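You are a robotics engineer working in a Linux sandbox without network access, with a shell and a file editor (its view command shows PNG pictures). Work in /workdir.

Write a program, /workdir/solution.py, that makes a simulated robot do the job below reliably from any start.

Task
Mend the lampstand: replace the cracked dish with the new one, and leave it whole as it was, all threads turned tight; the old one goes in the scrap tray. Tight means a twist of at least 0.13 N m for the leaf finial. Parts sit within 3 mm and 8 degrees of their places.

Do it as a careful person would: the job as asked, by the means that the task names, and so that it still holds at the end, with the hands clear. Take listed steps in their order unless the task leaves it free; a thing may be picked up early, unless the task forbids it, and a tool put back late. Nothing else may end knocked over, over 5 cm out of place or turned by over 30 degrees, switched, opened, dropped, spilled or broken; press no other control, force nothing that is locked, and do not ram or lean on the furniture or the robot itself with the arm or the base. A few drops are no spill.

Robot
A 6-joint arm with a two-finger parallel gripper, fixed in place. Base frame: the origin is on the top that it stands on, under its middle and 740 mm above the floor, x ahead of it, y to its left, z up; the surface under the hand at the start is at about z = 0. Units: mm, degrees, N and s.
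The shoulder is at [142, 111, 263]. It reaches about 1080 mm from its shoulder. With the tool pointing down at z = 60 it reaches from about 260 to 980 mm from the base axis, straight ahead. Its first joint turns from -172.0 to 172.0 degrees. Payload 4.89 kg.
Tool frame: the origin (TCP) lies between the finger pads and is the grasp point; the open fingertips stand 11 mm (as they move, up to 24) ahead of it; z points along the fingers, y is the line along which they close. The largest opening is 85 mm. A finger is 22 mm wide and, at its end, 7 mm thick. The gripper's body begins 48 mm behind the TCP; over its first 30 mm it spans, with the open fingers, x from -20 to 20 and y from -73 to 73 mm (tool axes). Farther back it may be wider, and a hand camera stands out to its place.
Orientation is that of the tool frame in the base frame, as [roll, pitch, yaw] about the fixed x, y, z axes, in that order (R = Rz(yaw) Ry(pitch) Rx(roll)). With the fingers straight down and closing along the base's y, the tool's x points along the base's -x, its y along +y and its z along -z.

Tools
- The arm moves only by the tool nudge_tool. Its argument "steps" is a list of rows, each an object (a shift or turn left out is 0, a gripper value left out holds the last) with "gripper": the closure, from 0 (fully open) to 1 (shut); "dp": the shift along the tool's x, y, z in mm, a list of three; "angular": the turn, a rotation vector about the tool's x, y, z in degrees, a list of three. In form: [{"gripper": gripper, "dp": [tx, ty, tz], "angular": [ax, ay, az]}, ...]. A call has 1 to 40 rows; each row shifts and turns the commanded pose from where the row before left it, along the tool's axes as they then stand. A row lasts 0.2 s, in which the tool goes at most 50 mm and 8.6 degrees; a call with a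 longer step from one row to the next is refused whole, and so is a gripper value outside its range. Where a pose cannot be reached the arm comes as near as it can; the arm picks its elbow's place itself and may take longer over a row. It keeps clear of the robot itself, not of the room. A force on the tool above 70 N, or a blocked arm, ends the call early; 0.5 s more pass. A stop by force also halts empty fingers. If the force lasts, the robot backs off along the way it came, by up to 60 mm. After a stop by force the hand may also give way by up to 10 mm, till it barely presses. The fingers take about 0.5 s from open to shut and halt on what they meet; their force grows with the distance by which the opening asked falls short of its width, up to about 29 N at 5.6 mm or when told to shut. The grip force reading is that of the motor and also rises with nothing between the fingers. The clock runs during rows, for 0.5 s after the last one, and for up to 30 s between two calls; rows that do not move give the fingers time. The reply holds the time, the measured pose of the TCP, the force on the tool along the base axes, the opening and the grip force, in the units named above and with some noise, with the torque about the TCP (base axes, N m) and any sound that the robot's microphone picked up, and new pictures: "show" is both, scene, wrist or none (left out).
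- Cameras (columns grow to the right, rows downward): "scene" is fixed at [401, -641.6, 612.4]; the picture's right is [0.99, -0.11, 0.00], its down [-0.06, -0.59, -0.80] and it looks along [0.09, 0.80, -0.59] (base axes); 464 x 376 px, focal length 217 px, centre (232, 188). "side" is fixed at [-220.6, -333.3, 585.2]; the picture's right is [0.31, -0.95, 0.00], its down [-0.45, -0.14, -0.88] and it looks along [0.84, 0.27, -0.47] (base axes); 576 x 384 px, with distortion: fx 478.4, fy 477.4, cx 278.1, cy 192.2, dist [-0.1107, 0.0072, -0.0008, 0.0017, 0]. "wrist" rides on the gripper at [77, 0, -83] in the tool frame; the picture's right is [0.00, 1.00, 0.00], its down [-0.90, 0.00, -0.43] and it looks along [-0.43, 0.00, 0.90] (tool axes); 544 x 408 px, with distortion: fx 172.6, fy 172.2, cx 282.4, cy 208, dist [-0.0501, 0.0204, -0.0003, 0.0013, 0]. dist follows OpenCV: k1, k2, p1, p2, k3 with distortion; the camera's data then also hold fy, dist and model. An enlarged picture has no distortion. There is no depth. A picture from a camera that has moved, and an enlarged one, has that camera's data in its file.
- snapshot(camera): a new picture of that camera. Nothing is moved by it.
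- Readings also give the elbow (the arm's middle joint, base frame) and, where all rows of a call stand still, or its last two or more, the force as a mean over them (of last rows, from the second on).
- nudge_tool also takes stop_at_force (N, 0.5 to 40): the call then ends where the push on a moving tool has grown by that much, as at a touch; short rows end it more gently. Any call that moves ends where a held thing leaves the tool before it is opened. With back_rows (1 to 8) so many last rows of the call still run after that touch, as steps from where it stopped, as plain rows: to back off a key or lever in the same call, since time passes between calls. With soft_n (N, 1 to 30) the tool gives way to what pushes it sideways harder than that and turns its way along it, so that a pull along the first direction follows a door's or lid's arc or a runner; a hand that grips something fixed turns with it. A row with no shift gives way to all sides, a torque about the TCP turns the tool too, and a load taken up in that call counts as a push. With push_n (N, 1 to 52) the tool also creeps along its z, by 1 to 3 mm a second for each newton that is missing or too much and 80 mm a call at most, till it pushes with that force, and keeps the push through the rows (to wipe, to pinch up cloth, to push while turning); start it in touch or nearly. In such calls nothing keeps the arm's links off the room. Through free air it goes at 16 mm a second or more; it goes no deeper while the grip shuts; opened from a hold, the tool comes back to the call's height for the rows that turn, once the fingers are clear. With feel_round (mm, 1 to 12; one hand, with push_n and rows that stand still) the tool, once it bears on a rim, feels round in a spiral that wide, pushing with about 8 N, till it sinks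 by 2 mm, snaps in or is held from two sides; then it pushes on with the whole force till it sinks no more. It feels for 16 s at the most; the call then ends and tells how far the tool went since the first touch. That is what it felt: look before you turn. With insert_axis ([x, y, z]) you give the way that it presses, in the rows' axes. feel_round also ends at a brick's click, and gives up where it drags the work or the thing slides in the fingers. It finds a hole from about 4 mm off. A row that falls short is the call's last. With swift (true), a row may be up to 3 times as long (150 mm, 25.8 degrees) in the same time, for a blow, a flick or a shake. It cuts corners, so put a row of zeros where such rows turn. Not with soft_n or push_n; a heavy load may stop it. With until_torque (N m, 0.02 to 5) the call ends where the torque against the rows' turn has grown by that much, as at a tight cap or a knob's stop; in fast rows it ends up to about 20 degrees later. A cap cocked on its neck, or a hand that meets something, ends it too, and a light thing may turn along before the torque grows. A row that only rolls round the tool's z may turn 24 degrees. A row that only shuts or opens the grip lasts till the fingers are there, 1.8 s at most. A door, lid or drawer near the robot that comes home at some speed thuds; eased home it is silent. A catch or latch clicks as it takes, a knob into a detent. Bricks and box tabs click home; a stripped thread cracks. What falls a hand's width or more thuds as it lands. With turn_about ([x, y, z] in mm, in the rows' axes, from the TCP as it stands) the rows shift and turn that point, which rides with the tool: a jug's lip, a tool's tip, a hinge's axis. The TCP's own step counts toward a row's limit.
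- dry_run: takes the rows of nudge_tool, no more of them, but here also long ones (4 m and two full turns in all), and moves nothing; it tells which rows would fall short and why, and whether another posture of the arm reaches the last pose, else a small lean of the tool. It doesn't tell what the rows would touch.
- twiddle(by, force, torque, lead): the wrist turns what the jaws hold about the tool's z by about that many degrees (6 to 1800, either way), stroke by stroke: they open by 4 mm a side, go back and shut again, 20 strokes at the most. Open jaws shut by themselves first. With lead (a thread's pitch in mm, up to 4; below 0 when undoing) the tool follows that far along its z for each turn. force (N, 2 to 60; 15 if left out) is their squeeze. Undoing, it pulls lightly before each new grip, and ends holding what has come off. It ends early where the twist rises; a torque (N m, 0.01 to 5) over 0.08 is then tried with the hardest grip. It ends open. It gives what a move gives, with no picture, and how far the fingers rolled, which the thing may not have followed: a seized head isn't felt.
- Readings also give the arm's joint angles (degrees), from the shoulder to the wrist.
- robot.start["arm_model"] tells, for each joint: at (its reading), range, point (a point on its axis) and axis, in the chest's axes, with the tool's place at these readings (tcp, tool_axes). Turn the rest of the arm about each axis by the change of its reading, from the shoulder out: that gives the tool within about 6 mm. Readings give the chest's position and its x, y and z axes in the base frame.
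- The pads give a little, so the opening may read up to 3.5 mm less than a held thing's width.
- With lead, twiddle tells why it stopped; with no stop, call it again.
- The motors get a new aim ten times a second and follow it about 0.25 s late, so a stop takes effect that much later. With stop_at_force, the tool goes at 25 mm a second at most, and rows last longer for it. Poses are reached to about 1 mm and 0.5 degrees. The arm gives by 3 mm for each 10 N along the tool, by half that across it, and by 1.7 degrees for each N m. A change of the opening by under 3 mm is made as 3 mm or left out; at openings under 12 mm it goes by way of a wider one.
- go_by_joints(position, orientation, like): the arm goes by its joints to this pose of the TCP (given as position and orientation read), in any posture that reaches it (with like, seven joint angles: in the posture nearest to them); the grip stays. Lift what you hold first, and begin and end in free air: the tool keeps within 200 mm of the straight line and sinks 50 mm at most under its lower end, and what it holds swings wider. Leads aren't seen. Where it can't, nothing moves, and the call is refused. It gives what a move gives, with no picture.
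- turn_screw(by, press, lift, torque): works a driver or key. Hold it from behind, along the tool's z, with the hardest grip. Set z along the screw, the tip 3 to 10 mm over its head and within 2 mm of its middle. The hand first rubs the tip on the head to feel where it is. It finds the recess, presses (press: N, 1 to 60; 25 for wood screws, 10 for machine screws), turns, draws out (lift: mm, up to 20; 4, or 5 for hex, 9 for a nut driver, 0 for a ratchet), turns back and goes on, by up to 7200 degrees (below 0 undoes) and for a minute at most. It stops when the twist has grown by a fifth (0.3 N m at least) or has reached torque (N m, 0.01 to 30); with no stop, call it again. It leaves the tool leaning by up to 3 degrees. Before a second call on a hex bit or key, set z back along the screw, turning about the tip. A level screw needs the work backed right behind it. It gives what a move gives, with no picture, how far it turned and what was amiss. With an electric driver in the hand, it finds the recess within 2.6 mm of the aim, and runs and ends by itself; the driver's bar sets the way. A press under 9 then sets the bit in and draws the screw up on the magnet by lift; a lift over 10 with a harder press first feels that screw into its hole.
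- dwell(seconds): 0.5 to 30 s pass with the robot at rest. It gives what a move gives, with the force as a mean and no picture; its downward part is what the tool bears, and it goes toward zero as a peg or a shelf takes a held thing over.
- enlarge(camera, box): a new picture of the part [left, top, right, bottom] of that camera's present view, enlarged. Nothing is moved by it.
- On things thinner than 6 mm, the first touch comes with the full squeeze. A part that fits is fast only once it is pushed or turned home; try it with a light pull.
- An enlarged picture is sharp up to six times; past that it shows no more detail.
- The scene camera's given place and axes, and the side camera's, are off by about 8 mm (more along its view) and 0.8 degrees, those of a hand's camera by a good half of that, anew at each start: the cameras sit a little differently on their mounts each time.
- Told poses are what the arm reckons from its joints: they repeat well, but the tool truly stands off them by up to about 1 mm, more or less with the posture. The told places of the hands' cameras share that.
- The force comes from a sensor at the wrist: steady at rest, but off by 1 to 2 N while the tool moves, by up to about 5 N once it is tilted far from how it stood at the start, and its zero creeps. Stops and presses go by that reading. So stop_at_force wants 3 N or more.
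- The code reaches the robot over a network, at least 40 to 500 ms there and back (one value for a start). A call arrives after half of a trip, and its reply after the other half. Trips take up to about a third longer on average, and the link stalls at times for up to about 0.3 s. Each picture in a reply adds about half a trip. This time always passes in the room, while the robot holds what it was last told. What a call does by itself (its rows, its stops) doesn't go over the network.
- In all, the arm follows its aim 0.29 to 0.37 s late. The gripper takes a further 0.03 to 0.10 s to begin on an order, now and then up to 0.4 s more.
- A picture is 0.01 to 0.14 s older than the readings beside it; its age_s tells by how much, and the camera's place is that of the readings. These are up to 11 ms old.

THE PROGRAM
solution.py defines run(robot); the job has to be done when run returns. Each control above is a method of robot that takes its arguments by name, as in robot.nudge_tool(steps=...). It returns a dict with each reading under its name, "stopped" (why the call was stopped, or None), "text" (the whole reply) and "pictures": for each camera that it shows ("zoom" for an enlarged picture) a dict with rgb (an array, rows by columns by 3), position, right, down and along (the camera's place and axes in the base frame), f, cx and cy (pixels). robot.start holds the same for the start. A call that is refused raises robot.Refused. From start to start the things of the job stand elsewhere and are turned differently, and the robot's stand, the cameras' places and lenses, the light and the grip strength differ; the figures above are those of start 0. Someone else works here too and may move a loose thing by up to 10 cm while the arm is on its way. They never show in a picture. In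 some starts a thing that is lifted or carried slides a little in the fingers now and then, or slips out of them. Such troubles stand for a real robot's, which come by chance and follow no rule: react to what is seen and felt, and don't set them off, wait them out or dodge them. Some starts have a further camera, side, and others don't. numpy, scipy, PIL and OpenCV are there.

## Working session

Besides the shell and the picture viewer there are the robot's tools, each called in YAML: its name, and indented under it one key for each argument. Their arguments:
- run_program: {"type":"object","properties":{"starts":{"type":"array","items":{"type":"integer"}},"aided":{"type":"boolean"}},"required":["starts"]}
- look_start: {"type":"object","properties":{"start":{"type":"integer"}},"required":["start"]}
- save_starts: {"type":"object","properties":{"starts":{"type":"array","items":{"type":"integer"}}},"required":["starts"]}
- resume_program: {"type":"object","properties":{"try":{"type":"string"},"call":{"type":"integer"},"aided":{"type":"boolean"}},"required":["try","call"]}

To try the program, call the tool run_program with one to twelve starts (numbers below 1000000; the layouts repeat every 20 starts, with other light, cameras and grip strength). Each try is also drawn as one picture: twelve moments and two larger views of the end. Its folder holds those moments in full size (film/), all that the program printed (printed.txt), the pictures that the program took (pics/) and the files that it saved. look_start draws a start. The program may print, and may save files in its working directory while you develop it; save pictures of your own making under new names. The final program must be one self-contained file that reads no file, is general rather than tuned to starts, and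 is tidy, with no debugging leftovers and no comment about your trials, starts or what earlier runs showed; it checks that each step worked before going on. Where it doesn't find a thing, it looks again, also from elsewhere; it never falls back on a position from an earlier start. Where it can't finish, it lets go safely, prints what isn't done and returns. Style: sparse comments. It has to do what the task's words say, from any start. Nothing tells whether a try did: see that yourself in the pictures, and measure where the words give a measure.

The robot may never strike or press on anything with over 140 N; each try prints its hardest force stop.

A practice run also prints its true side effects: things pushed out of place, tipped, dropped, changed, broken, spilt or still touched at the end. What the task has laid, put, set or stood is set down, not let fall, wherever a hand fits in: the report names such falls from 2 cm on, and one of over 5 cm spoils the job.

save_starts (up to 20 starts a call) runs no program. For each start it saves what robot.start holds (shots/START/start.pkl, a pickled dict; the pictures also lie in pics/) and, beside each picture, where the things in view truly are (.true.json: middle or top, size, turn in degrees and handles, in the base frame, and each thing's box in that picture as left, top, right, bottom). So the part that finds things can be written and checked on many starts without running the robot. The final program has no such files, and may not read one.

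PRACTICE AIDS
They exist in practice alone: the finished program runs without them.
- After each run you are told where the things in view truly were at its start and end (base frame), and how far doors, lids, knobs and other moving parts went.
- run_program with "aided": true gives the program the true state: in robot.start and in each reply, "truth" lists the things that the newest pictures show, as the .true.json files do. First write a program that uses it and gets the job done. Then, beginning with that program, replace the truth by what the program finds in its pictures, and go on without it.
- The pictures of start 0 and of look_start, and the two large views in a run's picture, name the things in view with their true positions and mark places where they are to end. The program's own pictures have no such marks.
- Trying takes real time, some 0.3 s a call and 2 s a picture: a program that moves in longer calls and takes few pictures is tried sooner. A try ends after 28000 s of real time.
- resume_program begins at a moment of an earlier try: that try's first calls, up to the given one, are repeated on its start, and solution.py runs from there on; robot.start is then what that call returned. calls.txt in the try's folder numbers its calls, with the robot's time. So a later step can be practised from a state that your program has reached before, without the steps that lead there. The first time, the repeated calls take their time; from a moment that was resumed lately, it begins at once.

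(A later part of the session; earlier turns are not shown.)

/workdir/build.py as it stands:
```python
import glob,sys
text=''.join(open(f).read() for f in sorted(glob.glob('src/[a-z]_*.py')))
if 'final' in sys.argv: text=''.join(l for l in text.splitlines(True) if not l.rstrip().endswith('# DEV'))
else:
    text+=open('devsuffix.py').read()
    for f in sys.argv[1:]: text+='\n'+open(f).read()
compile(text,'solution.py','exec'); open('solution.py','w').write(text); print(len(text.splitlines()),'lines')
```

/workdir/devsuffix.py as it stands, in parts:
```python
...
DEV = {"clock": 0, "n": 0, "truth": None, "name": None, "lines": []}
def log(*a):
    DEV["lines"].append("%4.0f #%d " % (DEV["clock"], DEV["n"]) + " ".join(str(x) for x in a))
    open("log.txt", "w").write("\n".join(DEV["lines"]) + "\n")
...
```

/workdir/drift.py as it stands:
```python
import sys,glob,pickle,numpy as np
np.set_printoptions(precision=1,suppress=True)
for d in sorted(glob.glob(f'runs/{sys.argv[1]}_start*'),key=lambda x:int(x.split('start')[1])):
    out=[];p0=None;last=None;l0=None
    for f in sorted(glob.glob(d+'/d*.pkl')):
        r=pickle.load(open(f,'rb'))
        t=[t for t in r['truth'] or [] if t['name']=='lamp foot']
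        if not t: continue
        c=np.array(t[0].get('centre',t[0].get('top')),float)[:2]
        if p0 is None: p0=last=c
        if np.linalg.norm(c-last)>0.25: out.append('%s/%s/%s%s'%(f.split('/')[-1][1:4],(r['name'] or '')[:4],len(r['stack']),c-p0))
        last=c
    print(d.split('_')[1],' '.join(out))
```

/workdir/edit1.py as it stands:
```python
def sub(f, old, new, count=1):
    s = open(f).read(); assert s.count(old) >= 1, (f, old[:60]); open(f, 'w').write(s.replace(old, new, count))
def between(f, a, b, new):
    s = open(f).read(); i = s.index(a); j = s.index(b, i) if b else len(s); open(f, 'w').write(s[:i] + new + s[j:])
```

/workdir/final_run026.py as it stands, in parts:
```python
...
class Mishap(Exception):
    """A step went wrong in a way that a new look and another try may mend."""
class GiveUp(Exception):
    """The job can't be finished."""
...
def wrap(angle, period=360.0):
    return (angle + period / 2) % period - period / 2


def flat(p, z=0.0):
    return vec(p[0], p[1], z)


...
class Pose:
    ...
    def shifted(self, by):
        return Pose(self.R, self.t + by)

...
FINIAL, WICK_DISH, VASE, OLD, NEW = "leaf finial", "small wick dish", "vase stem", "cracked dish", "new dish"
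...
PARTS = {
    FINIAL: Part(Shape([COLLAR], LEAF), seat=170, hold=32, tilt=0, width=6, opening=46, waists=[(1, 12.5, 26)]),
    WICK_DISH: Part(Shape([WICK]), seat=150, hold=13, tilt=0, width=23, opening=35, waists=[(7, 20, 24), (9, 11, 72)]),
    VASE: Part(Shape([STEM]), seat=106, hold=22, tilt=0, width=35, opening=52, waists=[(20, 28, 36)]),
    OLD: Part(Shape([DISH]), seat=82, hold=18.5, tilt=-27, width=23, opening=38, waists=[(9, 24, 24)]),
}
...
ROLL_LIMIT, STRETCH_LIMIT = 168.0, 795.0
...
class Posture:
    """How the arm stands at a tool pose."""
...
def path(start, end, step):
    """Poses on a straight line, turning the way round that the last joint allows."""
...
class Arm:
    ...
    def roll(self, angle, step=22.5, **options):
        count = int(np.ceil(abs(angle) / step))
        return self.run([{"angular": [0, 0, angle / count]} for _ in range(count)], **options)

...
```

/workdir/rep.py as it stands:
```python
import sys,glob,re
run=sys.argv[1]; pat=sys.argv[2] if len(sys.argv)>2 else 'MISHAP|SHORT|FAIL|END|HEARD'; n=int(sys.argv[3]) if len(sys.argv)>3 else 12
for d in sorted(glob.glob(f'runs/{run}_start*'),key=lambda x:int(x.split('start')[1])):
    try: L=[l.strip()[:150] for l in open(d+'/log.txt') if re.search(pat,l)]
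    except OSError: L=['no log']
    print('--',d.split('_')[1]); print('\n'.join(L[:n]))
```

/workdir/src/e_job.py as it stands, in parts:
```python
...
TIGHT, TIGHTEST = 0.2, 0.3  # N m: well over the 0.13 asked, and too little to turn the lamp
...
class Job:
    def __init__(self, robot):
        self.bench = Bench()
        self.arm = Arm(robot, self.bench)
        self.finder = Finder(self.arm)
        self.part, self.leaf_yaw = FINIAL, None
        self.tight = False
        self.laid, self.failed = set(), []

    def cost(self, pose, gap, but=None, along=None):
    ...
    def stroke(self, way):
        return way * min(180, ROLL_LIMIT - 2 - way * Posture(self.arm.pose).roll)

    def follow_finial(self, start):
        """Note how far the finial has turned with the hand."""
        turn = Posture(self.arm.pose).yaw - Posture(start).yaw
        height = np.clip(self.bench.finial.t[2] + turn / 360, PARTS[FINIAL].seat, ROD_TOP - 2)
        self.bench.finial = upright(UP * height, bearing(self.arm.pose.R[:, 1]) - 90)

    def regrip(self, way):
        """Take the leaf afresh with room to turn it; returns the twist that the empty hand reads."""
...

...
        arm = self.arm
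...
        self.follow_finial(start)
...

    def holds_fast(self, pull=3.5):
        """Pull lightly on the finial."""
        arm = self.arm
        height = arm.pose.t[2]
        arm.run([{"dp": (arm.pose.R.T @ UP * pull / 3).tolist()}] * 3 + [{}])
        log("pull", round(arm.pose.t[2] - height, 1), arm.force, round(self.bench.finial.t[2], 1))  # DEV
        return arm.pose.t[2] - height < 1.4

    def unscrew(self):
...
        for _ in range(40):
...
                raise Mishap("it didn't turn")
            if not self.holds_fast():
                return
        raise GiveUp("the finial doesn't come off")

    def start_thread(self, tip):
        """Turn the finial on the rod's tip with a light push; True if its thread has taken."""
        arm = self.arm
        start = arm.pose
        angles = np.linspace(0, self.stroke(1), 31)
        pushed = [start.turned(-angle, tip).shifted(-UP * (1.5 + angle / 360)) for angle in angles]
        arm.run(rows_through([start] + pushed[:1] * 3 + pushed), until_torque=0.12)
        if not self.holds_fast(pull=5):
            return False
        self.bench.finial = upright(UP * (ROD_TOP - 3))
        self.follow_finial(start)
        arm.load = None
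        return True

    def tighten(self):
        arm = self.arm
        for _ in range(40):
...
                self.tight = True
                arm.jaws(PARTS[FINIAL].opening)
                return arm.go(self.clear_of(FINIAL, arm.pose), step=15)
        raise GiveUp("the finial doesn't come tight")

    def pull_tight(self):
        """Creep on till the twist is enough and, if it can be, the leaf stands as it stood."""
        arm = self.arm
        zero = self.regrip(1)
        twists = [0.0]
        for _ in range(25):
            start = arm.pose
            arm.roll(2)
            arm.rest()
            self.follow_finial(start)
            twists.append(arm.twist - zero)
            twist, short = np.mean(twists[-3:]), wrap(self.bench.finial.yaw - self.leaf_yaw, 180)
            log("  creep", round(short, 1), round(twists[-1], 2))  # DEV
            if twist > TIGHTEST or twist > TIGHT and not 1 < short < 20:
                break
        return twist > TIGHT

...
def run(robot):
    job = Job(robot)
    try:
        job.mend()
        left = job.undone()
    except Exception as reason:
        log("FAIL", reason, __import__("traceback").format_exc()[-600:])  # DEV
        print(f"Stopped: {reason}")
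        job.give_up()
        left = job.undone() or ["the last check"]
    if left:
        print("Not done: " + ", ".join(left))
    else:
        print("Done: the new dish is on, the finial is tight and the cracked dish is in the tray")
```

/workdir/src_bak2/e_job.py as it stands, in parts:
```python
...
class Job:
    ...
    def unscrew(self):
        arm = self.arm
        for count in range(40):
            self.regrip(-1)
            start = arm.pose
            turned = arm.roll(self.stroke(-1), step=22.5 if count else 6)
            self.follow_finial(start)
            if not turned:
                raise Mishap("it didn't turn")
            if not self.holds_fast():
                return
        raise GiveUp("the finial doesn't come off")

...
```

```bash
cd /workdir && cp final_run026.py solution.py; for s in 11 4; do grep -E "base|soft" runs/027_start$s/log.txt | cut -c9-190; done
```

```text
 base -1 turn 164 t 2.6 off [2. 1.] f0 [1.2 1.5 1.1] f1 [ 5.2 -0.9  2.2] moved [ 3. -9.  6.] lean 0.0 tw -0.02 
 base -1 turn 180 t 2.5 off [1. 3.] f0 [2.5 1.1 0. ] f1 [ 2.8 -2.4  2.5] moved [  7. -13.   3.] lean 0.0 tw -0.02 
 base -1 turn 180 t 2.5 off [2. 1.] f0 [ 2.4  1.1 -0.2] f1 [ 1.7 -2.3  1.9] moved [ 3. -6.  3.] lean 0.1 tw -0.02 
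 soft2 -1 turn 180 t 2.8 off [1. 2.] f0 [ 0.1 -0.1  0.2] f1 [0.2 0.2 2.9] moved [  5. -12.   4.] lean 0.1 tw -0.03 
 soft2 -1 turn 180 t 2.8 off [-1.  2.] f0 [-0.1  0.1  0. ] f1 [ 3.  -3.1 -0.8] moved [ 6. -7.  5.] lean 0.2 tw -0.02 
 soft2 -1 turn 180 t 2.8 off [ 3. -2.] f0 [0.6 0.7 0.2] f1 [ 0.4  0.  -0.2] moved [-1.  0.  5.] lean 0.2 tw 0.0 
 soft1 -1 turn 180 t 5.6 off [ 2. -0.] f0 [0.7 0.6 0.5] f1 [ 0.3  0.2 -0.1] moved [ 2. -4.  5.] lean 0.2 tw 0.02 
 soft1 -1 turn 180 t 5.5 off [ 4. -4.] f0 [0.6 0.2 0.6] f1 [-0.1  0.  -0.5] moved [-5.  3.  4.] lean 0.4 tw 0.01 
 base 1 turn -180 t 4.8 off [-1. -0.] f0 [0.  0.  0.3] f1 [ 2.4 -3.2  0.1] moved [ 1. -2. -5.] lean 0.1 tw 0.02 
 base 1 turn -180 t 4.8 off [ 1. -1.] f0 [-0.5  0.   0.6] f1 [ 0.7 -0.4 -3.3] moved [-1.  1. -5.] lean 0.1 tw 0.0 
 soft2 1 turn -180 t 4.4 off [2. 2.] f0 [0.  0.2 0.3] f1 [ 1.8 -2.7 -0.1] moved [-1. -3. -7.] lean 0.1 tw 0.01 
 soft2 1 turn -180 t 3.9 off [-0.  2.] f0 [0.1 0.1 0.3] f1 [0.1 0.3 0. ] moved [ 2. -4. -6.] lean 0.1 tw -0.01 
 soft1 1 turn -180 t 5.6 off [ 2. -2.] f0 [-0.1  0.   0.1] f1 [0.6 0.3 0. ] moved [-2.  5. -6.] lean 0.1 tw 0.0 
 soft1 1 turn -180 t 5.5 off [ 1. -0.] f0 [2.7 1.3 0.2] f1 [ 0.8  0.2 -0.1] moved [ 1. -1. -5.] lean 0.1 tw -0.02 
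 base -1 turn 177 t 2.3 off [ 0. -5.] f0 [-1.  -1.7  1.8] f1 [ 0.3 -2.9  3.3] moved [ 5. -2.  5.] lean 0.1 tw 0.0 
 base -1 turn 180 t 2.3 off [-1. -4.] f0 [ 0.  -0.5  1.3] f1 [-1.6 -3.5  2.8] moved [10. -7.  4.] lean 0.2 tw 0.02 
 base -1 turn 180 t 2.3 off [-2. -2.] f0 [0.7 0.6 0.2] f1 [ 1.1 -1.2  2.3] moved [ 8. -8.  5.] lean 0.2 tw 0.01 
 soft2 -1 turn 180 t 2.6 off [-1. -7.] f0 [-0.2  0.1  0.9] f1 [-0.1  0.5  1.1] moved [ 6. -2.  5.] lean 0.3 tw 0.01 
 soft2 -1 turn 180 t 2.6 off [-3. -2.] f0 [-0.2 -0.6  0.6] f1 [ 5.2 -1.4  0.8] moved [  8. -10.   7.] lean 0.1 tw 0.0 
 soft2 -1 turn 180 t 2.9 off [-2. -2.] f0 [0.  0.2 2.1] f1 [2.9 1.7 2.4] moved [  7. -10.   7.] lean 0.1 tw -0.01 
 soft1 -1 turn 180 t 5.3 off [-4.  3.] f0 [-2.5 -1.4  0.9] f1 [3.1 1.3 0.8] moved [ 11. -18.   5.] lean 0.1 tw 0.0 
 soft1 -1 turn 180 t 5.3 off [-4.  0.] f0 [ 0.  -0.4  1.9] f1 [0.5 1.  0.7] moved [ 10. -11.   6.] lean 0.2 tw 0.02 
 base 1 turn -180 t 5.3 off [-5.  2.] f0 [-1.2 -0.2  0.6] f1 [ 3.5 -5.3  1.2] moved [ 12. -12.  -5.] lean 0.1 tw 0.03 
 base 1 turn -180 t 6.1 off [-4.  2.] f0 [-0.7 -1.3  1.3] f1 [ 3.2 -2.5  0.5] moved [  9. -13.  -6.] lean 0.3 tw 0.03 
 soft2 1 turn -180 t 4.5 off [-4. -2.] f0 [-0.7 -0.4  1.7] f1 [0.5 0.4 1.2] moved [ 4. -8. -4.] lean 0.2 tw 0.01 
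 soft2 1 turn -180 t 5.3 off [-3.  0.] f0 [-0.7 -0.2  1.6] f1 [0.3 0.4 0.4] moved [ 4. -7. -4.] lean 0.4 tw -0.01 
 soft1 1 turn -180 t 5.7 off [-5.  0.] f0 [-1.2  0.   0.9] f1 [ 0.3 -0.1 -1.6] moved [10. -8. -6.] lean 0.1 tw 0.02 
 soft1 1 turn -180 t 6.5 off [-2. -2.] f0 [-2.5 -2.2  0.4] f1 [ 1.5 -0.1 -1.7] moved [ 2. -2. -5.] lean 0.3 tw 0.0 
```

```bash
cd /workdir && md5sum solution.py final_run026.py && diff -rq src src_bak2; cat > /tmp/e.py <<'EOF'
import sys; sys.path.insert(0,'/workdir')
from edit1 import *
f='src/e_job.py'
sub(f, '''    def holds_fast(self, pull=3.5):''', '''    def turn_finial(self, way, **options):
        """Make one stroke; False if it fell short. Off its seat, the hand yields so as not to shove the lamp."""
        arm = self.arm
        self.regrip(way)
        start, angle = arm.pose, self.stroke(way)
        if self.bench.finial.t[2] > PARTS[FINIAL].seat + (0.8 if way > 0 else 0.2):
            options["soft_n"] = 1
        free = arm.roll(angle, step=8 if "soft_n" in options else 6, **options)
        self.follow_finial(start)
        log("stroke", way, "soft_n" in options, free, round(angle), round(Posture(arm.pose).roll - Posture(start).roll), round(self.bench.finial.t[2], 1), round(self.bench.finial.yaw), arm.force, arm.twist)  # DEV
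        return free and abs(Posture(arm.pose).roll - Posture(start).roll - angle) < 20

    def holds_fast(self, pull=3.5):''')
between(f, '    def unscrew(self):', '    def start_thread', '''    def unscrew(self):
        self.bench.finial.t[2] = PARTS[FINIAL].seat
        for _ in range(40):
            if not self.turn_finial(-1):
                raise Mishap("it didn't turn")
            if not self.holds_fast():
                return
        raise GiveUp("the finial doesn't come off")

''')
between(f, '''            self.regrip(1)
            start = arm.pose
            free = arm.roll(self.stroke(1), step=6''', '''                self.tight = True''', '''            if not self.turn_finial(1, until_torque=0.08) and self.pull_tight():
''')
EOF
python /tmp/e.py && sed -n '/def best_for_turning/,/def recover/p' src/e_job.py
```

```text
14493f2f54f37972366751b824db6238  solution.py
14493f2f54f37972366751b824db6238  final_run026.py
    def best_for_turning(self, poses, way):
        """The index of the pose from which the last joint turns farthest; way 1 is to tighten."""
        costs = [way * p.roll if p.reachable else np.inf for p in map(Posture, poses)]
        if np.isinf(min(costs)):
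            raise GiveUp("the finial is out of reach")
        return int(np.argmin(costs))

    def stroke(self, way):
        return way * min(180, ROLL_LIMIT - 2 - way * Posture(self.arm.pose).roll)

    def follow_finial(self, start):
        """Note how far the finial has turned with the hand."""
        turn = Posture(self.arm.pose).yaw - Posture(start).yaw
        height = np.clip(self.bench.finial.t[2] + turn / 360, PARTS[FINIAL].seat, ROD_TOP - 2)
        self.bench.finial = upright(UP * height, bearing(self.arm.pose.R[:, 1]) - 90)

    def regrip(self, way):
        """Take the leaf afresh with room to turn it; returns the twist that the empty hand reads."""
        arm = self.arm
        poses = [self.bench.pose_of(FINIAL) @ grip for grip in proper_grips(PARTS[FINIAL])]
        target = poses[self.best_for_turning(poses, way)]
        arm.jaws(PARTS[FINIAL].opening)
        if abs(back := Posture(target).roll - Posture(arm.pose).roll) > 20:
            arm.roll(back)
        arm.settle(target)
        zero = arm.twist
        self.close(PARTS[FINIAL].width)
        return zero

    def turn_finial(self, way, **options):
        """Make one stroke; False if it fell short. Off its seat, the hand yields so as not to shove the lamp."""
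        arm = self.arm
        self.regrip(way)
        start, angle = arm.pose, self.stroke(way)
        if self.bench.finial.t[2] > PARTS[FINIAL].seat + (0.8 if way > 0 else 0.2):
            options["soft_n"] = 1
        free = arm.roll(angle, step=8 if "soft_n" in options else 6, **options)
        self.follow_finial(start)
        log("stroke", way, "soft_n" in options, free, round(angle), round(Posture(arm.pose).roll - Posture(start).roll), round(self.bench.finial.t[2], 1), round(self.bench.finial.yaw), arm.force, arm.twist)  # DEV
        return free and abs(Posture(arm.pose).roll - Posture(start).roll - angle) < 20

    def holds_fast(self, pull=3.5):
        """Pull lightly on the finial."""
        arm = self.arm
        height = arm.pose.t[2]
        arm.run([{"dp": (arm.pose.R.T @ UP * pull / 3).tolist()}] * 3 + [{}])
        log("pull", round(arm.pose.t[2] - height, 1), arm.force, round(self.bench.finial.t[2], 1))  # DEV
        return arm.pose.t[2] - height < 1.4

    def unscrew(self):
        self.bench.finial.t[2] = PARTS[FINIAL].seat
        for _ in range(40):
            if not self.turn_finial(-1):
                raise Mishap("it didn't turn")
            if not self.holds_fast():
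                return
        raise GiveUp("the finial doesn't come off")

    def start_thread(self, tip):
        """Turn the finial on the rod's tip with a light push; True if its thread has taken."""
        arm = self.arm
        start = arm.pose
        angles = np.linspace(0, self.stroke(1), 31)
        pushed = [start.turned(-angle, tip).shifted(-UP * (1.5 + angle / 360)) for angle in angles]
        arm.run(rows_through([start] + pushed[:1] * 3 + pushed), until_torque=0.12)
        if not self.holds_fast(pull=5):
            return False
        self.bench.finial = upright(UP * (ROD_TOP - 3))
        self.follow_finial(start)
        arm.load = None
        return True

    def tighten(self):
        arm = self.arm
        for _ in range(40):
            if not self.turn_finial(1, until_torque=0.08) and self.pull_tight():
                self.tight = True
                arm.jaws(PARTS[FINIAL].opening)
                return arm.go(self.clear_of(FINIAL, arm.pose), step=15)
        raise GiveUp("the finial doesn't come tight")

    def pull_tight(self):
        """Creep on till the twist is enough and, if it can be, the leaf stands as it stood."""
        arm = self.arm
        zero = self.regrip(1)
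        twists = [0.0]
        for _ in range(25):
            start = arm.pose
            arm.roll(2)
            arm.rest()
            self.follow_finial(start)
            twists.append(arm.twist - zero)
            twist, short = np.mean(twists[-3:]), wrap(self.bench.finial.yaw - self.leaf_yaw, 180)
            log("  creep", round(short, 1), round(twists[-1], 2))  # DEV
            if twist > TIGHTEST or twist > TIGHT and not 1 < short < 20:
                break
        return twist > TIGHT

    def recover(self, name):
```

```bash
cd /workdir && cat > /tmp/e.py <<'EOF'
import sys; sys.path.insert(0,'/workdir')
from edit1 import *
f='src/e_job.py'
between(f, '    def turn_finial(', '    def holds_fast', '''    def turn_finial(self, way, yielding, **options):
        """Make one stroke; False if it fell short. A yielding hand doesn't shove the lamp aside."""
        arm = self.arm
        self.regrip(way)
        start, angle = arm.pose, self.stroke(way)
        free = arm.roll(angle, **options, **({"step": 8, "soft_n": 1} if yielding else {"step": 6}))
        self.follow_finial(start)
        log("stroke", way, yielding, free, round(angle), round(Posture(arm.pose).roll - Posture(start).roll), round(self.bench.finial.t[2], 1), round(self.bench.finial.yaw), arm.force, arm.twist)  # DEV
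        return free and abs(Posture(arm.pose).roll - Posture(start).roll - angle) < 20

''')
sub(f, '''        self.bench.finial.t[2] = PARTS[FINIAL].seat
        for _ in range(40):
            if not self.turn_finial(-1):''', '''        for count in range(40):
            if not self.turn_finial(-1, yielding=count > 0):''')
sub(f, '''            if not self.turn_finial(1, until_torque=0.08) and self.pull_tight():''', '''            off_seat = self.bench.finial.t[2] > PARTS[FINIAL].seat + 0.8
            if not self.turn_finial(1, yielding=off_seat, until_torque=0.08) and self.pull_tight():''')
EOF
python /tmp/e.py && python build.py
```

```text
1576 lines
```

run_program:
  starts: [1003,2011,2015,1001,1002,4]
  aided: true

```text
start 1003: the program ran to its end; ended at 704 s after 398 calls; force stops 0; side effects: none; picture: runs/028_start1003/film.png
truly, at the start (base frame, mm): new dish middle [540.0, -534.0, 12.0], turned 170.0 degrees; vase stem middle [502.0, -276.0, 128.0], turned -45.0 degrees; small wick dish middle [502.0, -276.0, 160.0], turned -45.0 degrees; leaf finial middle [502.0, -276.0, 199.0], turned -45.0 degrees; cracked dish middle [502.0, -276.0, 94.0], turned -45.0 degrees; scrap tray top [746.0, -314.0, 4.0], turned -45.0 degrees; lamp foot middle [502.0, -276.0, 90.0], turned -45.0 degrees
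truly, at the end (base frame, mm): new dish middle [501.0, -272.0, 94.0], turned -175.0 degrees; vase stem middle [501.0, -273.0, 128.0], turned -17.0 degrees; small wick dish middle [502.0, -272.0, 160.0], turned -75.0 degrees; leaf finial middle [502.0, -273.0, 199.0], turned 137.0 degrees; cracked dish middle [748.0, -313.0, 16.0], turned 104.0 degrees; scrap tray top [746.0, -314.0, 4.0], turned -45.0 degrees; scrap tray middle [746.0, -314.0, 9.0], turned -45.0 degrees
Done: the new dish is on, the finial is tight and the cracked dish is in the tray

start 2011: the program ran to its end; ended at 728 s after 380 calls; force stops 0; side effects: none; picture: runs/028_start2011/film.png
truly, at the start (base frame, mm): new dish middle [634.0, -542.0, 12.0], turned 140.0 degrees; vase stem middle [502.0, -276.0, 128.0], turned -45.0 degrees; small wick dish middle [502.0, -276.0, 160.0], turned -45.0 degrees; leaf finial middle [502.0, -276.0, 199.0], turned -45.0 degrees; cracked dish middle [502.0, -276.0, 94.0], turned -45.0 degrees; scrap tray top [746.0, -314.0, 4.0], turned -45.0 degrees; lamp foot middle [502.0, -276.0, 90.0], turned -45.0 degrees; leaflet middle [613.0, 6.0, 133.0], turned -39.0 degrees; scrap tray middle [746.0, -314.0, 9.0], turned -45.0 degrees
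truly, at the end (base frame, mm): new dish middle [501.0, -275.0, 94.0], turned 139.0 degrees; vase stem middle [500.0, -275.0, 128.0], turned -102.0 degrees; small wick dish middle [501.0, -275.0, 160.0], turned -66.0 degrees; leaf finial middle [501.0, -275.0, 199.0], turned 136.0 degrees; cracked dish middle [748.0, -315.0, 16.0], turned -150.0 degrees; scrap tray top [746.0, -314.0, 4.0], turned -45.0 degrees; scrap tray middle [746.0, -314.0, 9.0], turned -45.0 degrees
Done: the new dish is on, the finial is tight and the cracked dish is in the tray

start 2015: the program ran to its end; ended at 791 s after 394 calls; force stops 0; side effects: none; picture: runs/028_start2015/film.png
truly, at the start (base frame, mm): new dish middle [676.0, -541.0, 12.0], turned 77.0 degrees; vase stem middle [538.0, -311.0, 128.0], turned -45.0 degrees; small wick dish middle [538.0, -311.0, 160.0], turned -45.0 degrees; leaf finial middle [538.0, -311.0, 199.0], turned -45.0 degrees; cracked dish middle [538.0, -311.0, 94.0], turned -45.0 degrees; scrap tray top [781.0, -350.0, 4.0], turned -45.0 degrees; lamp foot middle [538.0, -311.0, 90.0], turned -45.0 degrees
truly, at the end (base frame, mm): new dish middle [538.0, -312.0, 94.0], turned 81.0 degrees; vase stem middle [536.0, -313.0, 128.0], turned -80.0 degrees; small wick dish middle [537.0, -313.0, 160.0], turned -74.0 degrees; leaf finial middle [537.0, -312.0, 199.0], turned 135.0 degrees; cracked dish middle [784.0, -350.0, 16.0], turned 142.0 degrees; scrap tray top [781.0, -350.0, 4.0], turned -45.0 degrees; scrap tray middle [781.0, -350.0, 9.0], turned -45.0 degrees
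Done: the new dish is on, the finial is tight and the cracked dish is in the tray

start 1001: the program ran to its end; ended at 732 s after 395 calls; force stops 0; side effects: none; picture: runs/028_start1001/film.png
truly, at the start (base frame, mm): new dish middle [683.0, -469.0, 12.0], turned -143.0 degrees; vase stem middle [538.0, -240.0, 128.0], turned -45.0 degrees; small wick dish middle [538.0, -240.0, 160.0], turned -45.0 degrees; leaf finial middle [538.0, -240.0, 199.0], turned -45.0 degrees; cracked dish middle [537.0, -240.0, 94.0], turned -45.0 degrees; scrap tray top [781.0, -279.0, 4.0], turned -45.0 degrees
truly, at the end (base frame, mm): new dish middle [537.0, -238.0, 94.0], turned -159.0 degrees; vase stem middle [537.0, -238.0, 128.0], turned -78.0 degrees; small wick dish middle [537.0, -238.0, 160.0], turned -23.0 degrees; leaf finial middle [537.0, -239.0, 199.0], turned 125.0 degrees; cracked dish middle [783.0, -278.0, 16.0], turned 90.0 degrees; scrap tray top [781.0, -279.0, 4.0], turned -45.0 degrees; scrap tray middle [781.0, -279.0, 9.0], turned -45.0 degrees
Done: the new dish is on, the finial is tight and the cracked dish is in the tray

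start 1002: the program ran to its end; ended at 793 s after 425 calls; force stops 0; side effects: none; picture: runs/028_start1002/film.png
truly, at the start (base frame, mm): new dish middle [709.0, -403.0, 12.0], turned -128.0 degrees; vase stem middle [573.0, -205.0, 128.0], turned -45.0 degrees; small wick dish middle [573.0, -205.0, 160.0], turned -45.0 degrees; leaf finial middle [573.0, -205.0, 199.0], turned -45.0 degrees; cracked dish middle [573.0, -205.0, 94.0], turned -45.0 degrees; scrap tray top [817.0, -244.0, 4.0], turned -45.0 degrees; leaflet middle [694.0, 95.0, 133.0], turned -56.0 degrees; lamp foot middle [573.0, -205.0, 90.0], turned -45.0 degrees
truly, at the end (base frame, mm): new dish middle [573.0, -206.0, 94.0], turned -127.0 degrees; vase stem middle [573.0, -206.0, 128.0], turned -83.0 degrees; small wick dish middle [573.0, -206.0, 160.0], turned -7.0 degrees; leaf finial middle [573.0, -205.0, 199.0], turned 136.0 degrees; cracked dish middle [820.0, -244.0, 16.0], turned 76.0 degrees; scrap tray top [817.0, -244.0, 4.0], turned -45.0 degrees; scrap tray middle [817.0, -244.0, 9.0], turned -45.0 degrees
vase stem: it isn't where it should be; looking again
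Done: the new dish is on, the finial is tight and the cracked dish is in the tray

start 4: the program ran to its end; ended at 910 s after 489 calls; force stops 0; side effects: none; picture: runs/028_start4/film.png
truly, at the start (base frame, mm): new dish middle [617.0, -383.0, 12.0], turned 107.0 degrees; vase stem middle [537.0, -169.0, 128.0], turned -45.0 degrees; small wick dish middle [537.0, -169.0, 160.0], turned -45.0 degrees; leaf finial middle [537.0, -169.0, 199.0], turned -45.0 degrees; cracked dish middle [537.0, -169.0, 94.0], turned -45.0 degrees; scrap tray top [781.0, -208.0, 4.0], turned -45.0 degrees; lamp foot middle [537.0, -169.0, 90.0], turned -45.0 degrees
truly, at the end (base frame, mm): new dish middle [536.0, -165.0, 94.0], turned 156.0 degrees; vase stem middle [536.0, -165.0, 128.0], turned -75.0 degrees; small wick dish middle [536.0, -166.0, 160.0], turned 154.0 degrees; leaf finial middle [536.0, -166.0, 199.0], turned -45.0 degrees; cracked dish middle [784.0, -206.0, 16.0], turned -69.0 degrees; scrap tray top [781.0, -208.0, 4.0], turned -45.0 degrees; scrap tray middle [781.0, -208.0, 9.0], turned -45.0 degrees
cracked dish: a part slipped out of the fingers; looking again
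new dish: a part slipped out of the fingers; looking again
small wick dish: it isn't where it should be; looking again
Done: the new dish is on, the finial is tight and the cracked dish is in the tray
```

```bash
cd /workdir && cp final_run026.py solution.py; python drift.py 028; python rep.py 028; grep -E "stroke|pull|lower|try " runs/028_start2011/log.txt | cut -c1-100
```

```text
start4 027/crac/0[-1.  1.] 046/new /1[-1.  2.] 071/leaf/4[-1.  3.]
start1001 050/leaf/4[0. 1.]
start1002 
start1003 018/leaf/3[0. 2.] 050/leaf/4[0. 3.]
start2011 019/leaf/3[0. 1.] 051/leaf/4[-1.  1.]
start2015 018/leaf/3[-1.  0.] 050/leaf/4[-1. -1.]
-- start4
368 #26 MISHAP a part slipped out of the fingers [  2.6  -6.  150.8]
435 #35 MISHAP a part slipped out of the fingers [  80.9 -230.   146.4]
556 #52 MISHAP it isn't where it should be [-85.  155.6  69.7]
904 #72 END -0.7 [  0.    0.  169.2]
-- start1001
727 #51 END -11.1 [  0.    0.  169.5]
-- start1002
440 #36 MISHAP it isn't where it should be [-129.2  131.3   94.2]
787 #58 END -0.1 [  0.    0.  169.6]
-- start1003
700 #51 END 2.0 [  0.    0.  169.4]
-- start2011
722 #52 END 0.5 [  0.    0.  169.5]
-- start2015
785 #51 END 0.7 [  0.    0.  169.4]
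 100 #18 stroke -1 False True -164 -164 170.1 119 [ 0.4 -0.2  0.2] 0.01
 101 #18 pull 0.0 [ 0.8 -1.1 -8.5] 170.1
 113 #18 stroke -1 True True -180 -179 170.6 119 [ 0.  -0.2  0.1] 0.0
 115 #18 pull 0.0 [ 0.8 -1.3 -8.7] 170.6
 127 #18 stroke -1 True True -180 -179 171.1 119 [0.1 0.1 0.3] -0.03
 128 #18 pull 0.0 [ 0.9 -0.7 -8.8] 171.1
 142 #18 stroke -1 True True -180 -180 171.6 119 [ 0.5 -0.2  0.3] 0.0
 143 #18 pull 0.0 [ 0.8 -0.9 -8.9] 171.6
 155 #18 stroke -1 True True -180 -180 172.1 119 [ 0.3 -0.2  0.2] -0.02
 157 #18 pull 0.0 [ 0.8 -0.7 -8.8] 172.1
 170 #18 stroke -1 True True -180 -180 172.6 119 [0.4 0.2 0.7] -0.01
 172 #18 pull 0.0 [ 0.5 -0.7 -8.5] 172.6
 186 #18 stroke -1 True True -180 -180 173.1 119 [-0.5 -0.2  0.3] -0.02
 187 #18 pull 0.0 [ 0.4 -0.8 -9.2] 173.1
 200 #18 stroke -1 True True -180 -180 173.6 119 [-0.4  0.   0. ] -0.02
 202 #18 pull 0.0 [ 0.4 -1.1 -8.8] 173.6
 214 #18 stroke -1 True True -180 -180 174.1 119 [ 0.5 -0.2  0. ] -0.02
 216 #18 pull 0.1 [ 0.5 -0.8 -9.2] 174.1
 227 #18 stroke -1 True True -180 -179 174.6 119 [-0.5  0.3  3. ] -0.03
 229 #18 pull 0.0 [ 0.7 -0.7 -8.8] 174.6
 242 #18 stroke -1 True True -180 -180 175.1 119 [ 0.5 -0.5  0.4] -0.01
 243 #18 pull 0.0 [ 0.7 -1.3 -8.4] 175.1
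 255 #18 stroke -1 True True -180 -180 175.6 119 [ 0.2 -0.5  0.3] -0.01
 257 #18 pull 0.0 [ 0.7 -1.  -8.7] 175.6
 268 #18 stroke -1 True True -180 -180 176.1 119 [0.1 0.1 0.3] 0.0
 270 #18 pull 3.7 [ 0.  -0.3 -1. ] 176.1
 428 #35 try new dish [0. 0.] [ 0.6  0.3 -9.8] [-0.3 -1.8 -1.6]
 436 #35 lower 0.4 [-0.2 -2.4 -1.4] True
 465 #40 try vase stem [0. 0.] [ 0.5  0.1 -9.5] [ 0.2 -0.4 -1.6]
 472 #40 lower 0.7 [ 1.6 -0.5 -2.1] True
 499 #45 try small wick dish [0. 0.] [ 0.  -0.3 -9.9] [ 0.7 -0.1 -0.3]
 504 #45 lower 0.4 [ 0.  -0.5  0.8] True
 535 #50 try leaf finial [0. 0.] [-0.7 -0.1 -2.5] [-0.6 -0.2  0.5]
 544 #50 pull 0.0 [  0.8  -1.  -11.7] 176.1
 556 #50 stroke 1 True True 180 181 175.0 158 [ 1.4 -4.   0.1] 0.03
 568 #50 stroke 1 True True 180 180 174.5 158 [ 0.4 -0.5 -0.2] 0.02
 580 #50 stroke 1 True True 180 180 174.0 158 [-0.1 -1.8 -0.4] 0.0
 592 #50 stroke 1 True True 180 180 173.5 158 [ 0.  -1.3  0.1] 0.02
 606 #50 stroke 1 True True 180 180 173.0 157 [ 1.6 -3.4  0.1] 0.02
 618 #50 stroke 1 True True 180 180 172.5 157 [ 0.2 -0.8  0. ] 0.01
 630 #50 stroke 1 True True 180 180 172.0 157 [-0.6 -0.9  0. ] 0.01
 641 #50 stroke 1 True True 180 180 171.5 157 [ 1.8 -4.  -0.1] 0.03
 654 #50 stroke 1 True True 180 180 171.0 157 [-0.5 -1.6 -0.1] 0.0
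 666 #50 stroke 1 True True 180 180 170.5 156 [-0.2 -0.3  0.1] 0.0
 679 #50 stroke 1 False False 180 178 170.0 158 [ 0.5 -0.1  0.4] -0.13
```

```bash
cd /workdir; md5sum solution.py final_run026.py; for s in 1003; do echo "== $s"; grep -E "close|pull|stroke|creep|try |lower|rod|lamp " runs/028_start$s/log.txt | cut -c1-100 | awk '/creep/{printf "%s/%s ",$4,$5; next}{print}' | sed 's/True/T/g; s/  */ /g' | grep -v on_rod; done; echo == 1001;  grep -E "stroke 1|creep|try leaf" runs/028_start1001/log.txt | tail -18 | cut -c1-100
```

```text
14493f2f54f37972366751b824db6238  solution.py
14493f2f54f37972366751b824db6238  final_run026.py
== 1003
 76 #17 lamp 4 0.8 [ 0.4 0.6 -0. ] T:[-0.1 1.5]
 82 #17 close 6 5.9 [-2.5 -1.8 0.9]
 88 #17 stroke -1 False T -165 -164 170.3 119 [-0.4 -5.8 1.9] -0.02
 90 #17 pull 0.2 [ 0.3 -6.2 -7.7] 170.3
 96 #17 close 6 5.9 [-0.1 -2.9 2.6]
 101 #17 stroke -1 T T -180 -180 170.8 119 [-0.6 -0.1 0.3] 0.02
 103 #17 pull 0.0 [ 0.4 -1.6 -8.4] 170.8
 109 #17 close 6 5.9 [-2. -1.5 0.9]
 114 #17 stroke -1 T T -180 -180 171.3 119 [-0.8 -0.2 0.6] 0.01
 116 #17 pull 0.1 [ 0.5 -0.9 -8.8] 171.3
 122 #17 close 6 5.9 [-1.7 -1.8 0.5]
 127 #17 stroke -1 T T -180 -180 171.8 119 [-0.6 -0.5 2.8] -0.03
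 128 #17 pull 0.0 [ 0.2 -1. -8.6] 171.8
 134 #17 close 6 5.9 [-2. -3.5 0.5]
 140 #17 stroke -1 T T -180 -180 172.3 119 [-0.2 -0.4 0.9] -0.01
 141 #17 pull 0.1 [ 0.3 -1.2 -8.3] 172.3
 147 #17 close 6 5.9 [-0.7 -0.7 1. ]
 152 #17 stroke -1 T T -180 -180 172.8 119 [ 0.2 -0.3 0.8] -0.01
 154 #17 pull 0.1 [ 0.4 -1.1 -8. ] 172.8
 160 #17 close 6 5.9 [-2.9 -1.6 0.8]
 165 #17 stroke -1 T T -180 -180 173.3 119 [ 0.5 -0.4 0.7] -0.01
 167 #17 pull 0.0 [ 0.7 -1.3 -8.4] 173.3
 174 #17 close 6 5.9 [-0.6 -0.5 0.5]
 180 #17 stroke -1 T T -180 -180 173.8 120 [-0.1 -1. 0.8] 0.0
 181 #17 pull 0.0 [ 0.5 -1.3 -8.2] 173.8
 187 #17 close 6 5.9 [-1.7 -1.6 1.4]
 192 #17 stroke -1 T T -179 -179 174.3 119 [-1.1 0. 2.8] -0.01
 194 #17 pull 0.0 [ 0.6 -1.3 -8.7] 174.3
 200 #17 close 6 5.9 [-0.9 -0.6 3.1]
 205 #17 stroke -1 T T -180 -180 174.8 119 [ 0.7 -0.7 0.8] -0.01
 207 #17 pull 0.0 [ 1.1 -1.6 -8.2] 174.8
 216 #17 close 6 5.9 [-3. -1.9 1. ]
 222 #17 stroke -1 T T -180 -180 175.3 119 [ 0. -0.1 0.8] -0.02
 223 #17 pull 0.0 [ 0.7 -1.1 -8.5] 175.3
 229 #17 close 6 5.9 [-0.3 -0.4 1.2]
 234 #17 stroke -1 T T -180 -180 175.8 119 [ 0.5 -0.1 0.6] -0.01
 236 #17 pull 0.1 [ 0.9 -1.3 -8.4] 175.8
 243 #17 close 6 5.9 [-0.3 -0.6 1. ]
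 248 #17 stroke -1 T T -180 -180 176.3 118 [ 0.1 -0.6 0.7] 0.01
 250 #17 pull 3.5 [ 0.5 -0.6 -0.5] 176.3
 272 #20 lamp 3 0.81 [-0.6 0.4 0. ] T:[-0.7 -0.1]
 277 #20 close 23 23.2 [ 0.2 -0.4 1.4]
 301 #23 lamp 2 0.78 [0.3 0.5 0. ] T:[-0.4 0.4]
 309 #23 close 35 36.0 [-0.2 0. 1. ]
 337 #26 lamp 1 0.82 [-0.4 -0.4 0. ] T:[-0.7 0. ]
 344 #26 close 23 23.2 [0.7 0. 2.1]
 382 #31 close 23 22.3 [ 1.9 -0.5 2.6]
 389 #32 lamp 0 0.7 [ 0.4 -0.1 0. ] T:[-0.4 -0.1]
 389 #33 rod 0.7 [ 0.4 -0.1 -0. ]
 398 #34 try new dish [0. 0.] [ -0.6 -0.3 -10.3] [ 0.6 -1.5 -0.9]
 406 #34 lower 0.5 [ 0.7 -0.4 -1.5] T
 409 #35 lamp 1 0.81 [-0.4 0.8 0. ] T:[-0.7 0.7]
 423 #36 close 35 35.3 [ 0.2 -0.3 1.3]
 429 #37 lamp 1 0.81 [-0.2 0.5 0. ] T:[-1. 1.2]
 429 #38 rod 0.7 [ 0.2 -0.9 -0. ]
 436 #39 try vase stem [0. 0.] [ -0.5 -0.3 -10.3] [ 0.2 -0.4 -1.2]
 444 #39 lower 1.0 [ 0.3 -0.4 -0.9] T
 446 #40 lamp 2 0.75 [ 0.6 -0.5 0. ] T:[-0.4 0.7]
 458 #41 close 23 23.2 [ 0.5 -0.3 0.9]
 464 #42 lamp 2 0.77 [-0.2 0.7 0. ] T:[-0.6 1.4]
 464 #43 rod 0.82 [ 0. -1.3 -0. ]
 470 #44 try small wick dish [0. 0.] [ 0.4 0.3 -10.4] [ 0.8 -0.5 -0.1]
 475 #44 lower 0.3 [ 0.2 -0.6 1.2] T
 477 #45 lamp 3 0.75 [-0. -0.9 0. ] T:[-0.6 0.5]
 490 #46 close 6 5.9 [ 1.3 -0.5 0.8]
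 497 #47 lamp 3 0.91 [-0. 0.5 0. ] T:[-0.7 1. ]
 497 #48 rod 0.87 [-0. -0.5 -0. ]
 503 #49 try leaf finial [0. 0.] [ 0.3 0.3 -2.1] [0.9 0. 1.4]
 512 #49 pull 0.1 [ 1.1 -5.9 -8.9] 176.3
 523 #49 close 6 5.9 [-0.8 -3.4 0.5]
 529 #49 stroke 1 T T 180 180 175.0 159 [ 0.8 -1.7 0.5] 0.04
 536 #49 close 6 5.9 [ 0.1 -3.3 0.6]
 542 #49 stroke 1 T T 180 181 174.5 159 [ 1.1 -1.3 0.4] 0.04
 549 #49 close 6 5.9 [ 0. -2.6 1.1]
 555 #49 stroke 1 T T 180 180 174.0 158 [ 1. -1. 0.7] 0.02
 562 #49 close 6 5.9 [-1.3 -3.2 0.5]
 568 #49 stroke 1 T T 180 180 173.5 158 [ 0.6 -0.9 0.8] 0.03
 578 #49 close 6 5.9 [-0.4 -2.5 1.5]
 583 #49 stroke 1 T T 180 180 173.0 158 [ 0.8 -1.1 0.6] 0.04
 589 #49 close 6 5.9 [-0.8 -3.7 1.5]
 597 #49 stroke 1 T T 180 180 172.5 158 [ 0.8 -0.8 1.2] 0.02
 602 #49 close 6 5.9 [ 0.2 -1.2 1.1]
 609 #49 stroke 1 T T 180 180 172.0 158 [ 0.6 -1.3 0.6] 0.05
 614 #49 close 6 5.9 [ 0.2 -2.8 1.1]
 621 #49 stroke 1 T T 180 180 171.5 158 [ 1.3 -1.2 0.7] 0.03
 628 #49 close 6 5.9 [-0.7 -3.3 1.1]
 634 #49 stroke 1 T T 180 180 171.0 158 [ 1.1 -1.3 0.8] 0.03
 640 #49 close 6 5.9 [ 0.1 -2.4 1.4]
 645 #49 stroke 1 T T 180 180 170.5 157 [ 0.5 -1.5 1.1] 0.05
 650 #49 close 6 5.9 [ 0.5 -1.1 1.2]
 659 #49 stroke 1 False False 180 177 170.0 161 [ 0.9 -0.6 0.9] -0.06
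 664 #49 close 6 5.9 [ 0.3 -1. 0.9]
24.6/0.08 22.8/0.09 20.8/0.15 18.7/0.15 16.8/0.21 14.6/0.17 12.9/0.2 10.7/0.21 9.1/0.22 7.0/0.24 4.9/0.26 3.0/0.29 1.0/0.29 700 #51 find_lamp 0.69 [ 501. -272.1 -0.5] T:[-1. 0.9]
== 1001
 602 #49 stroke 1 True True 180 180 173.5 157 [-1.2  2.1  1.1] 0.02
 614 #49 stroke 1 True True 180 180 173.0 157 [ 0.2 -1.2 -0.1] 0.04
 626 #49 stroke 1 True True 180 180 172.5 156 [ 2.2 -4.2  0.7] 0.05
 636 #49 stroke 1 True True 180 180 172.0 156 [ 1.2 -1.5  1.4] 0.03
 649 #49 stroke 1 True True 180 180 171.5 156 [ 0.4 -1.4  1.2] 0.03
 661 #49 stroke 1 True True 180 180 171.0 156 [ 1.8 -4.2  0.8] 0.04
 671 #49 stroke 1 True True 180 180 170.5 156 [ 0.1 -1.4  1.2] 0.04
 686 #49 stroke 1 False True 180 180 170.0 156 [ 2.  -4.4  0.9] 0.01
 694 #49 stroke 1 False False 180 14 170.0 -39 [-0.2 -1.4  1.3] -0.12
 699 #49   creep 4.9 0.1
 701 #49   creep 3.1 0.1
 704 #49   creep 1.2 0.15
 706 #49   creep -0.9 0.16
 708 #49   creep -2.7 0.17
 710 #49   creep -4.9 0.2
 713 #49   creep -6.6 0.18
 715 #49   creep -8.8 0.22
 718 #49   creep -10.9 0.25
```

```bash
cd /workdir && cat > /tmp/e.py <<'EOF'
import sys; sys.path.insert(0,'/workdir')
from edit1 import *
f='src/e_job.py'
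between(f, '    def stroke(self, way):', '    def follow_finial', '''    def stroke(self, angle):
        """As much of the turn as the last joint allows."""
        roll = Posture(self.arm.pose).roll
        return float(np.clip(roll + angle, 2 - ROLL_LIMIT, ROLL_LIMIT - 2) - roll)

''')
between(f, '    def turn_finial(', '    def holds_fast', '''    def turn_finial(self, angle, yielding, **options):
        """Make one stroke; False if it fell short. A yielding hand doesn't shove the lamp aside."""
        arm, bench = self.arm, self.bench
        self.regrip(np.sign(angle))
        start, angle = arm.pose, self.stroke(angle)
        free = arm.roll(angle, **options, **({"step": 8, "soft_n": 1} if yielding else {"step": 6}))
        self.follow_finial(start)
        turned = Posture(arm.pose).roll - Posture(start).roll
        log("stroke", yielding, free, round(angle), round(turned), round(bench.finial.t[2], 1), round(bench.finial.yaw), arm.force, arm.twist, ((start.t + arm.pose.t) / 2 - bench.lamp.t)[:2])  # DEV
        if yielding and abs(turned) > 150:  # the thread's axis lies midway between the ends of half a turn
            bench.lamp = bench.lamp.shifted(flat((start.t + arm.pose.t) / 2 - bench.lamp.t))
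        return free and abs(turned - angle) < 20

''')
sub(f, 'self.turn_finial(-1, yielding=count > 0)', 'self.turn_finial(-180 if count else -48, yielding=count > 0)')
sub(f, 'self.turn_finial(1, yielding=off_seat', 'self.turn_finial(180, yielding=off_seat')
sub(f, 'np.linspace(0, self.stroke(1), 31)', 'np.linspace(0, self.stroke(180), 31)')
sub(f, '''        twists = [0.0]
''', '''        twists = []
''')
sub(f, '''            twist, short = np.mean(twists[-3:]), wrap(self.bench.finial.yaw - self.leaf_yaw, 180)
            log("  creep", round(short, 1), round(twists[-1], 2))  # DEV
''', '''            twist = np.polyfit(range(-4, 1), twists[-5:], 1)[1] if len(twists) > 4 else np.mean(twists[-2:])
            short = wrap(self.bench.finial.yaw - self.leaf_yaw, 180)
            log("  creep", round(short, 1), round(twist, 2))  # DEV
''')
sub(f, '''            if twist > TIGHTEST or twist > TIGHT and not 1 < short < 20:
                break
        return twist > TIGHT
''', '''            if len(twists) > 1 and (twist > TIGHTEST or twist > TIGHT and not 1 < short < 20):
                break
        return twist
''')
sub(f, '''            if not self.turn_finial(180, yielding=off_seat, until_torque=0.08) and self.pull_tight():
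                self.tight = True
''', '''            if not self.turn_finial(180, yielding=off_seat, until_torque=0.08):
                self.twist = self.pull_tight()
            if self.tight:
''')
sub(f, '''        self.tight = False
        self.laid, self.failed = set(), []
''', '''        self.twist = 0.0
        self.laid, self.failed = set(), []

    @property
    def tight(self):
        return self.twist > TIGHT
''')
sub(f, '"""Creep on till the twist is enough and, if it can be, the leaf stands as it stood."""', '"""Creep on till the twist is enough and, if it can be, the leaf stands as it stood; returns the twist."""')
sub(f, '''print("Done: the new dish is on, the finial is tight and the cracked dish is in the tray")''', '''print(f"Done: new dish on, finial tight at {job.twist:.2f} N m, cracked dish in the tray")''')
EOF
python /tmp/e.py && grep -n "self.tight\b\|self.stroke" src/e_job.py | cut -c1-130 && python build.py
```

```text
529:        start, angle = arm.pose, self.stroke(angle)
558:        angles = np.linspace(0, self.stroke(180), 31)
574:            if self.tight:
637:        return name in self.bench.stack and (name != FINIAL or self.tight)
702:        steps += [("tightening the finial", self.tight), ("scrapping the cracked dish", self.scrapped(OLD))]
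1587 lines
```

run_program:
  starts: [1003,2015,1001,4]
  aided: true

```text
start 1003: the program ran to its end; ended at 676 s after 387 calls; force stops 0; side effects: none; picture: runs/029_start1003/film.png
truly, at the start (base frame, mm): new dish middle [540.0, -534.0, 12.0], turned 170.0 degrees; vase stem middle [502.0, -276.0, 128.0], turned -45.0 degrees; small wick dish middle [502.0, -276.0, 160.0], turned -45.0 degrees; leaf finial middle [502.0, -276.0, 199.0], turned -45.0 degrees; cracked dish middle [502.0, -276.0, 94.0], turned -45.0 degrees; scrap tray top [746.0, -314.0, 4.0], turned -45.0 degrees; lamp foot middle [502.0, -276.0, 90.0], turned -45.0 degrees
truly, at the end (base frame, mm): new dish middle [501.0, -275.0, 94.0], turned -174.0 degrees; vase stem middle [500.0, -275.0, 128.0], turned -75.0 degrees; small wick dish middle [500.0, -275.0, 160.0], turned -128.0 degrees; leaf finial middle [501.0, -275.0, 199.0], turned 136.0 degrees; cracked dish middle [749.0, -312.0, 16.0], turned -73.0 degrees; scrap tray top [746.0, -314.0, 4.0], turned -45.0 degrees; scrap tray middle [746.0, -314.0, 9.0], turned -45.0 degrees
Done: new dish on, finial tight at 0.31 N m, cracked dish in the tray

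start 2015: the program ran to its end; ended at 780 s after 392 calls; force stops 0; side effects: none; picture: runs/029_start2015/film.png
truly, at the start (base frame, mm): new dish middle [676.0, -541.0, 12.0], turned 77.0 degrees; vase stem middle [538.0, -311.0, 128.0], turned -45.0 degrees; small wick dish middle [538.0, -311.0, 160.0], turned -45.0 degrees; leaf finial middle [538.0, -311.0, 199.0], turned -45.0 degrees; cracked dish middle [538.0, -311.0, 94.0], turned -45.0 degrees; scrap tray top [781.0, -350.0, 4.0], turned -45.0 degrees; lamp foot middle [538.0, -311.0, 90.0], turned -45.0 degrees
truly, at the end (base frame, mm): new dish middle [537.0, -312.0, 94.0], turned 82.0 degrees; vase stem middle [536.0, -312.0, 128.0], turned -82.0 degrees; small wick dish middle [536.0, -312.0, 160.0], turned -8.0 degrees; leaf finial middle [537.0, -311.0, 199.0], turned 135.0 degrees; cracked dish middle [787.0, -353.0, 16.0], turned 150.0 degrees; scrap tray top [781.0, -350.0, 4.0], turned -45.0 degrees; scrap tray middle [781.0, -350.0, 9.0], turned -45.0 degrees
Done: new dish on, finial tight at 0.29 N m, cracked dish in the tray

start 1001: the program ran to its end; ended at 822 s after 416 calls; force stops 0; side effects: none; picture: runs/029_start1001/film.png
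truly, at the start (base frame, mm): new dish middle [683.0, -469.0, 12.0], turned -143.0 degrees; vase stem middle [538.0, -240.0, 128.0], turned -45.0 degrees; small wick dish middle [538.0, -240.0, 160.0], turned -45.0 degrees; leaf finial middle [538.0, -240.0, 199.0], turned -45.0 degrees; cracked dish middle [537.0, -240.0, 94.0], turned -45.0 degrees; scrap tray top [781.0, -279.0, 4.0], turned -45.0 degrees
truly, at the end (base frame, mm): new dish middle [538.0, -238.0, 94.0], turned -128.0 degrees; vase stem middle [538.0, -239.0, 128.0], turned -68.0 degrees; small wick dish middle [538.0, -238.0, 160.0], turned -6.0 degrees; leaf finial middle [538.0, -239.0, 199.0], turned -42.0 degrees; cracked dish middle [783.0, -276.0, 16.0], turned 135.0 degrees; scrap tray top [781.0, -279.0, 4.0], turned -45.0 degrees; scrap tray middle [781.0, -279.0, 9.0], turned -45.0 degrees
new dish: it isn't where it should be; looking again
new dish: a part slipped out of the fingers; looking again
Done: new dish on, finial tight at 0.32 N m, cracked dish in the tray

start 4: the program ran to its end; ended at 743 s after 408 calls; force stops 0; side effects: none; picture: runs/029_start4/film.png
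truly, at the start (base frame, mm): new dish middle [617.0, -383.0, 12.0], turned 107.0 degrees; vase stem middle [537.0, -169.0, 128.0], turned -45.0 degrees; small wick dish middle [537.0, -169.0, 160.0], turned -45.0 degrees; leaf finial middle [537.0, -169.0, 199.0], turned -45.0 degrees; cracked dish middle [537.0, -169.0, 94.0], turned -45.0 degrees; scrap tray top [781.0, -208.0, 4.0], turned -45.0 degrees; lamp foot middle [537.0, -169.0, 90.0], turned -45.0 degrees
truly, at the end (base frame, mm): new dish middle [534.0, -167.0, 94.0], turned 131.0 degrees; vase stem middle [535.0, -167.0, 128.0], turned -8.0 degrees; small wick dish middle [534.0, -167.0, 160.0], turned -128.0 degrees; leaf finial middle [534.0, -167.0, 199.0], turned -136.0 degrees; cracked dish middle [783.0, -205.0, 16.0], turned -157.0 degrees; scrap tray top [781.0, -208.0, 4.0], turned -45.0 degrees; scrap tray middle [781.0, -208.0, 9.0], turned -45.0 degrees
small wick dish: something is in the way where it should go; looking again
Done: new dish on, finial tight at 0.23 N m, cracked dish in the tray
```

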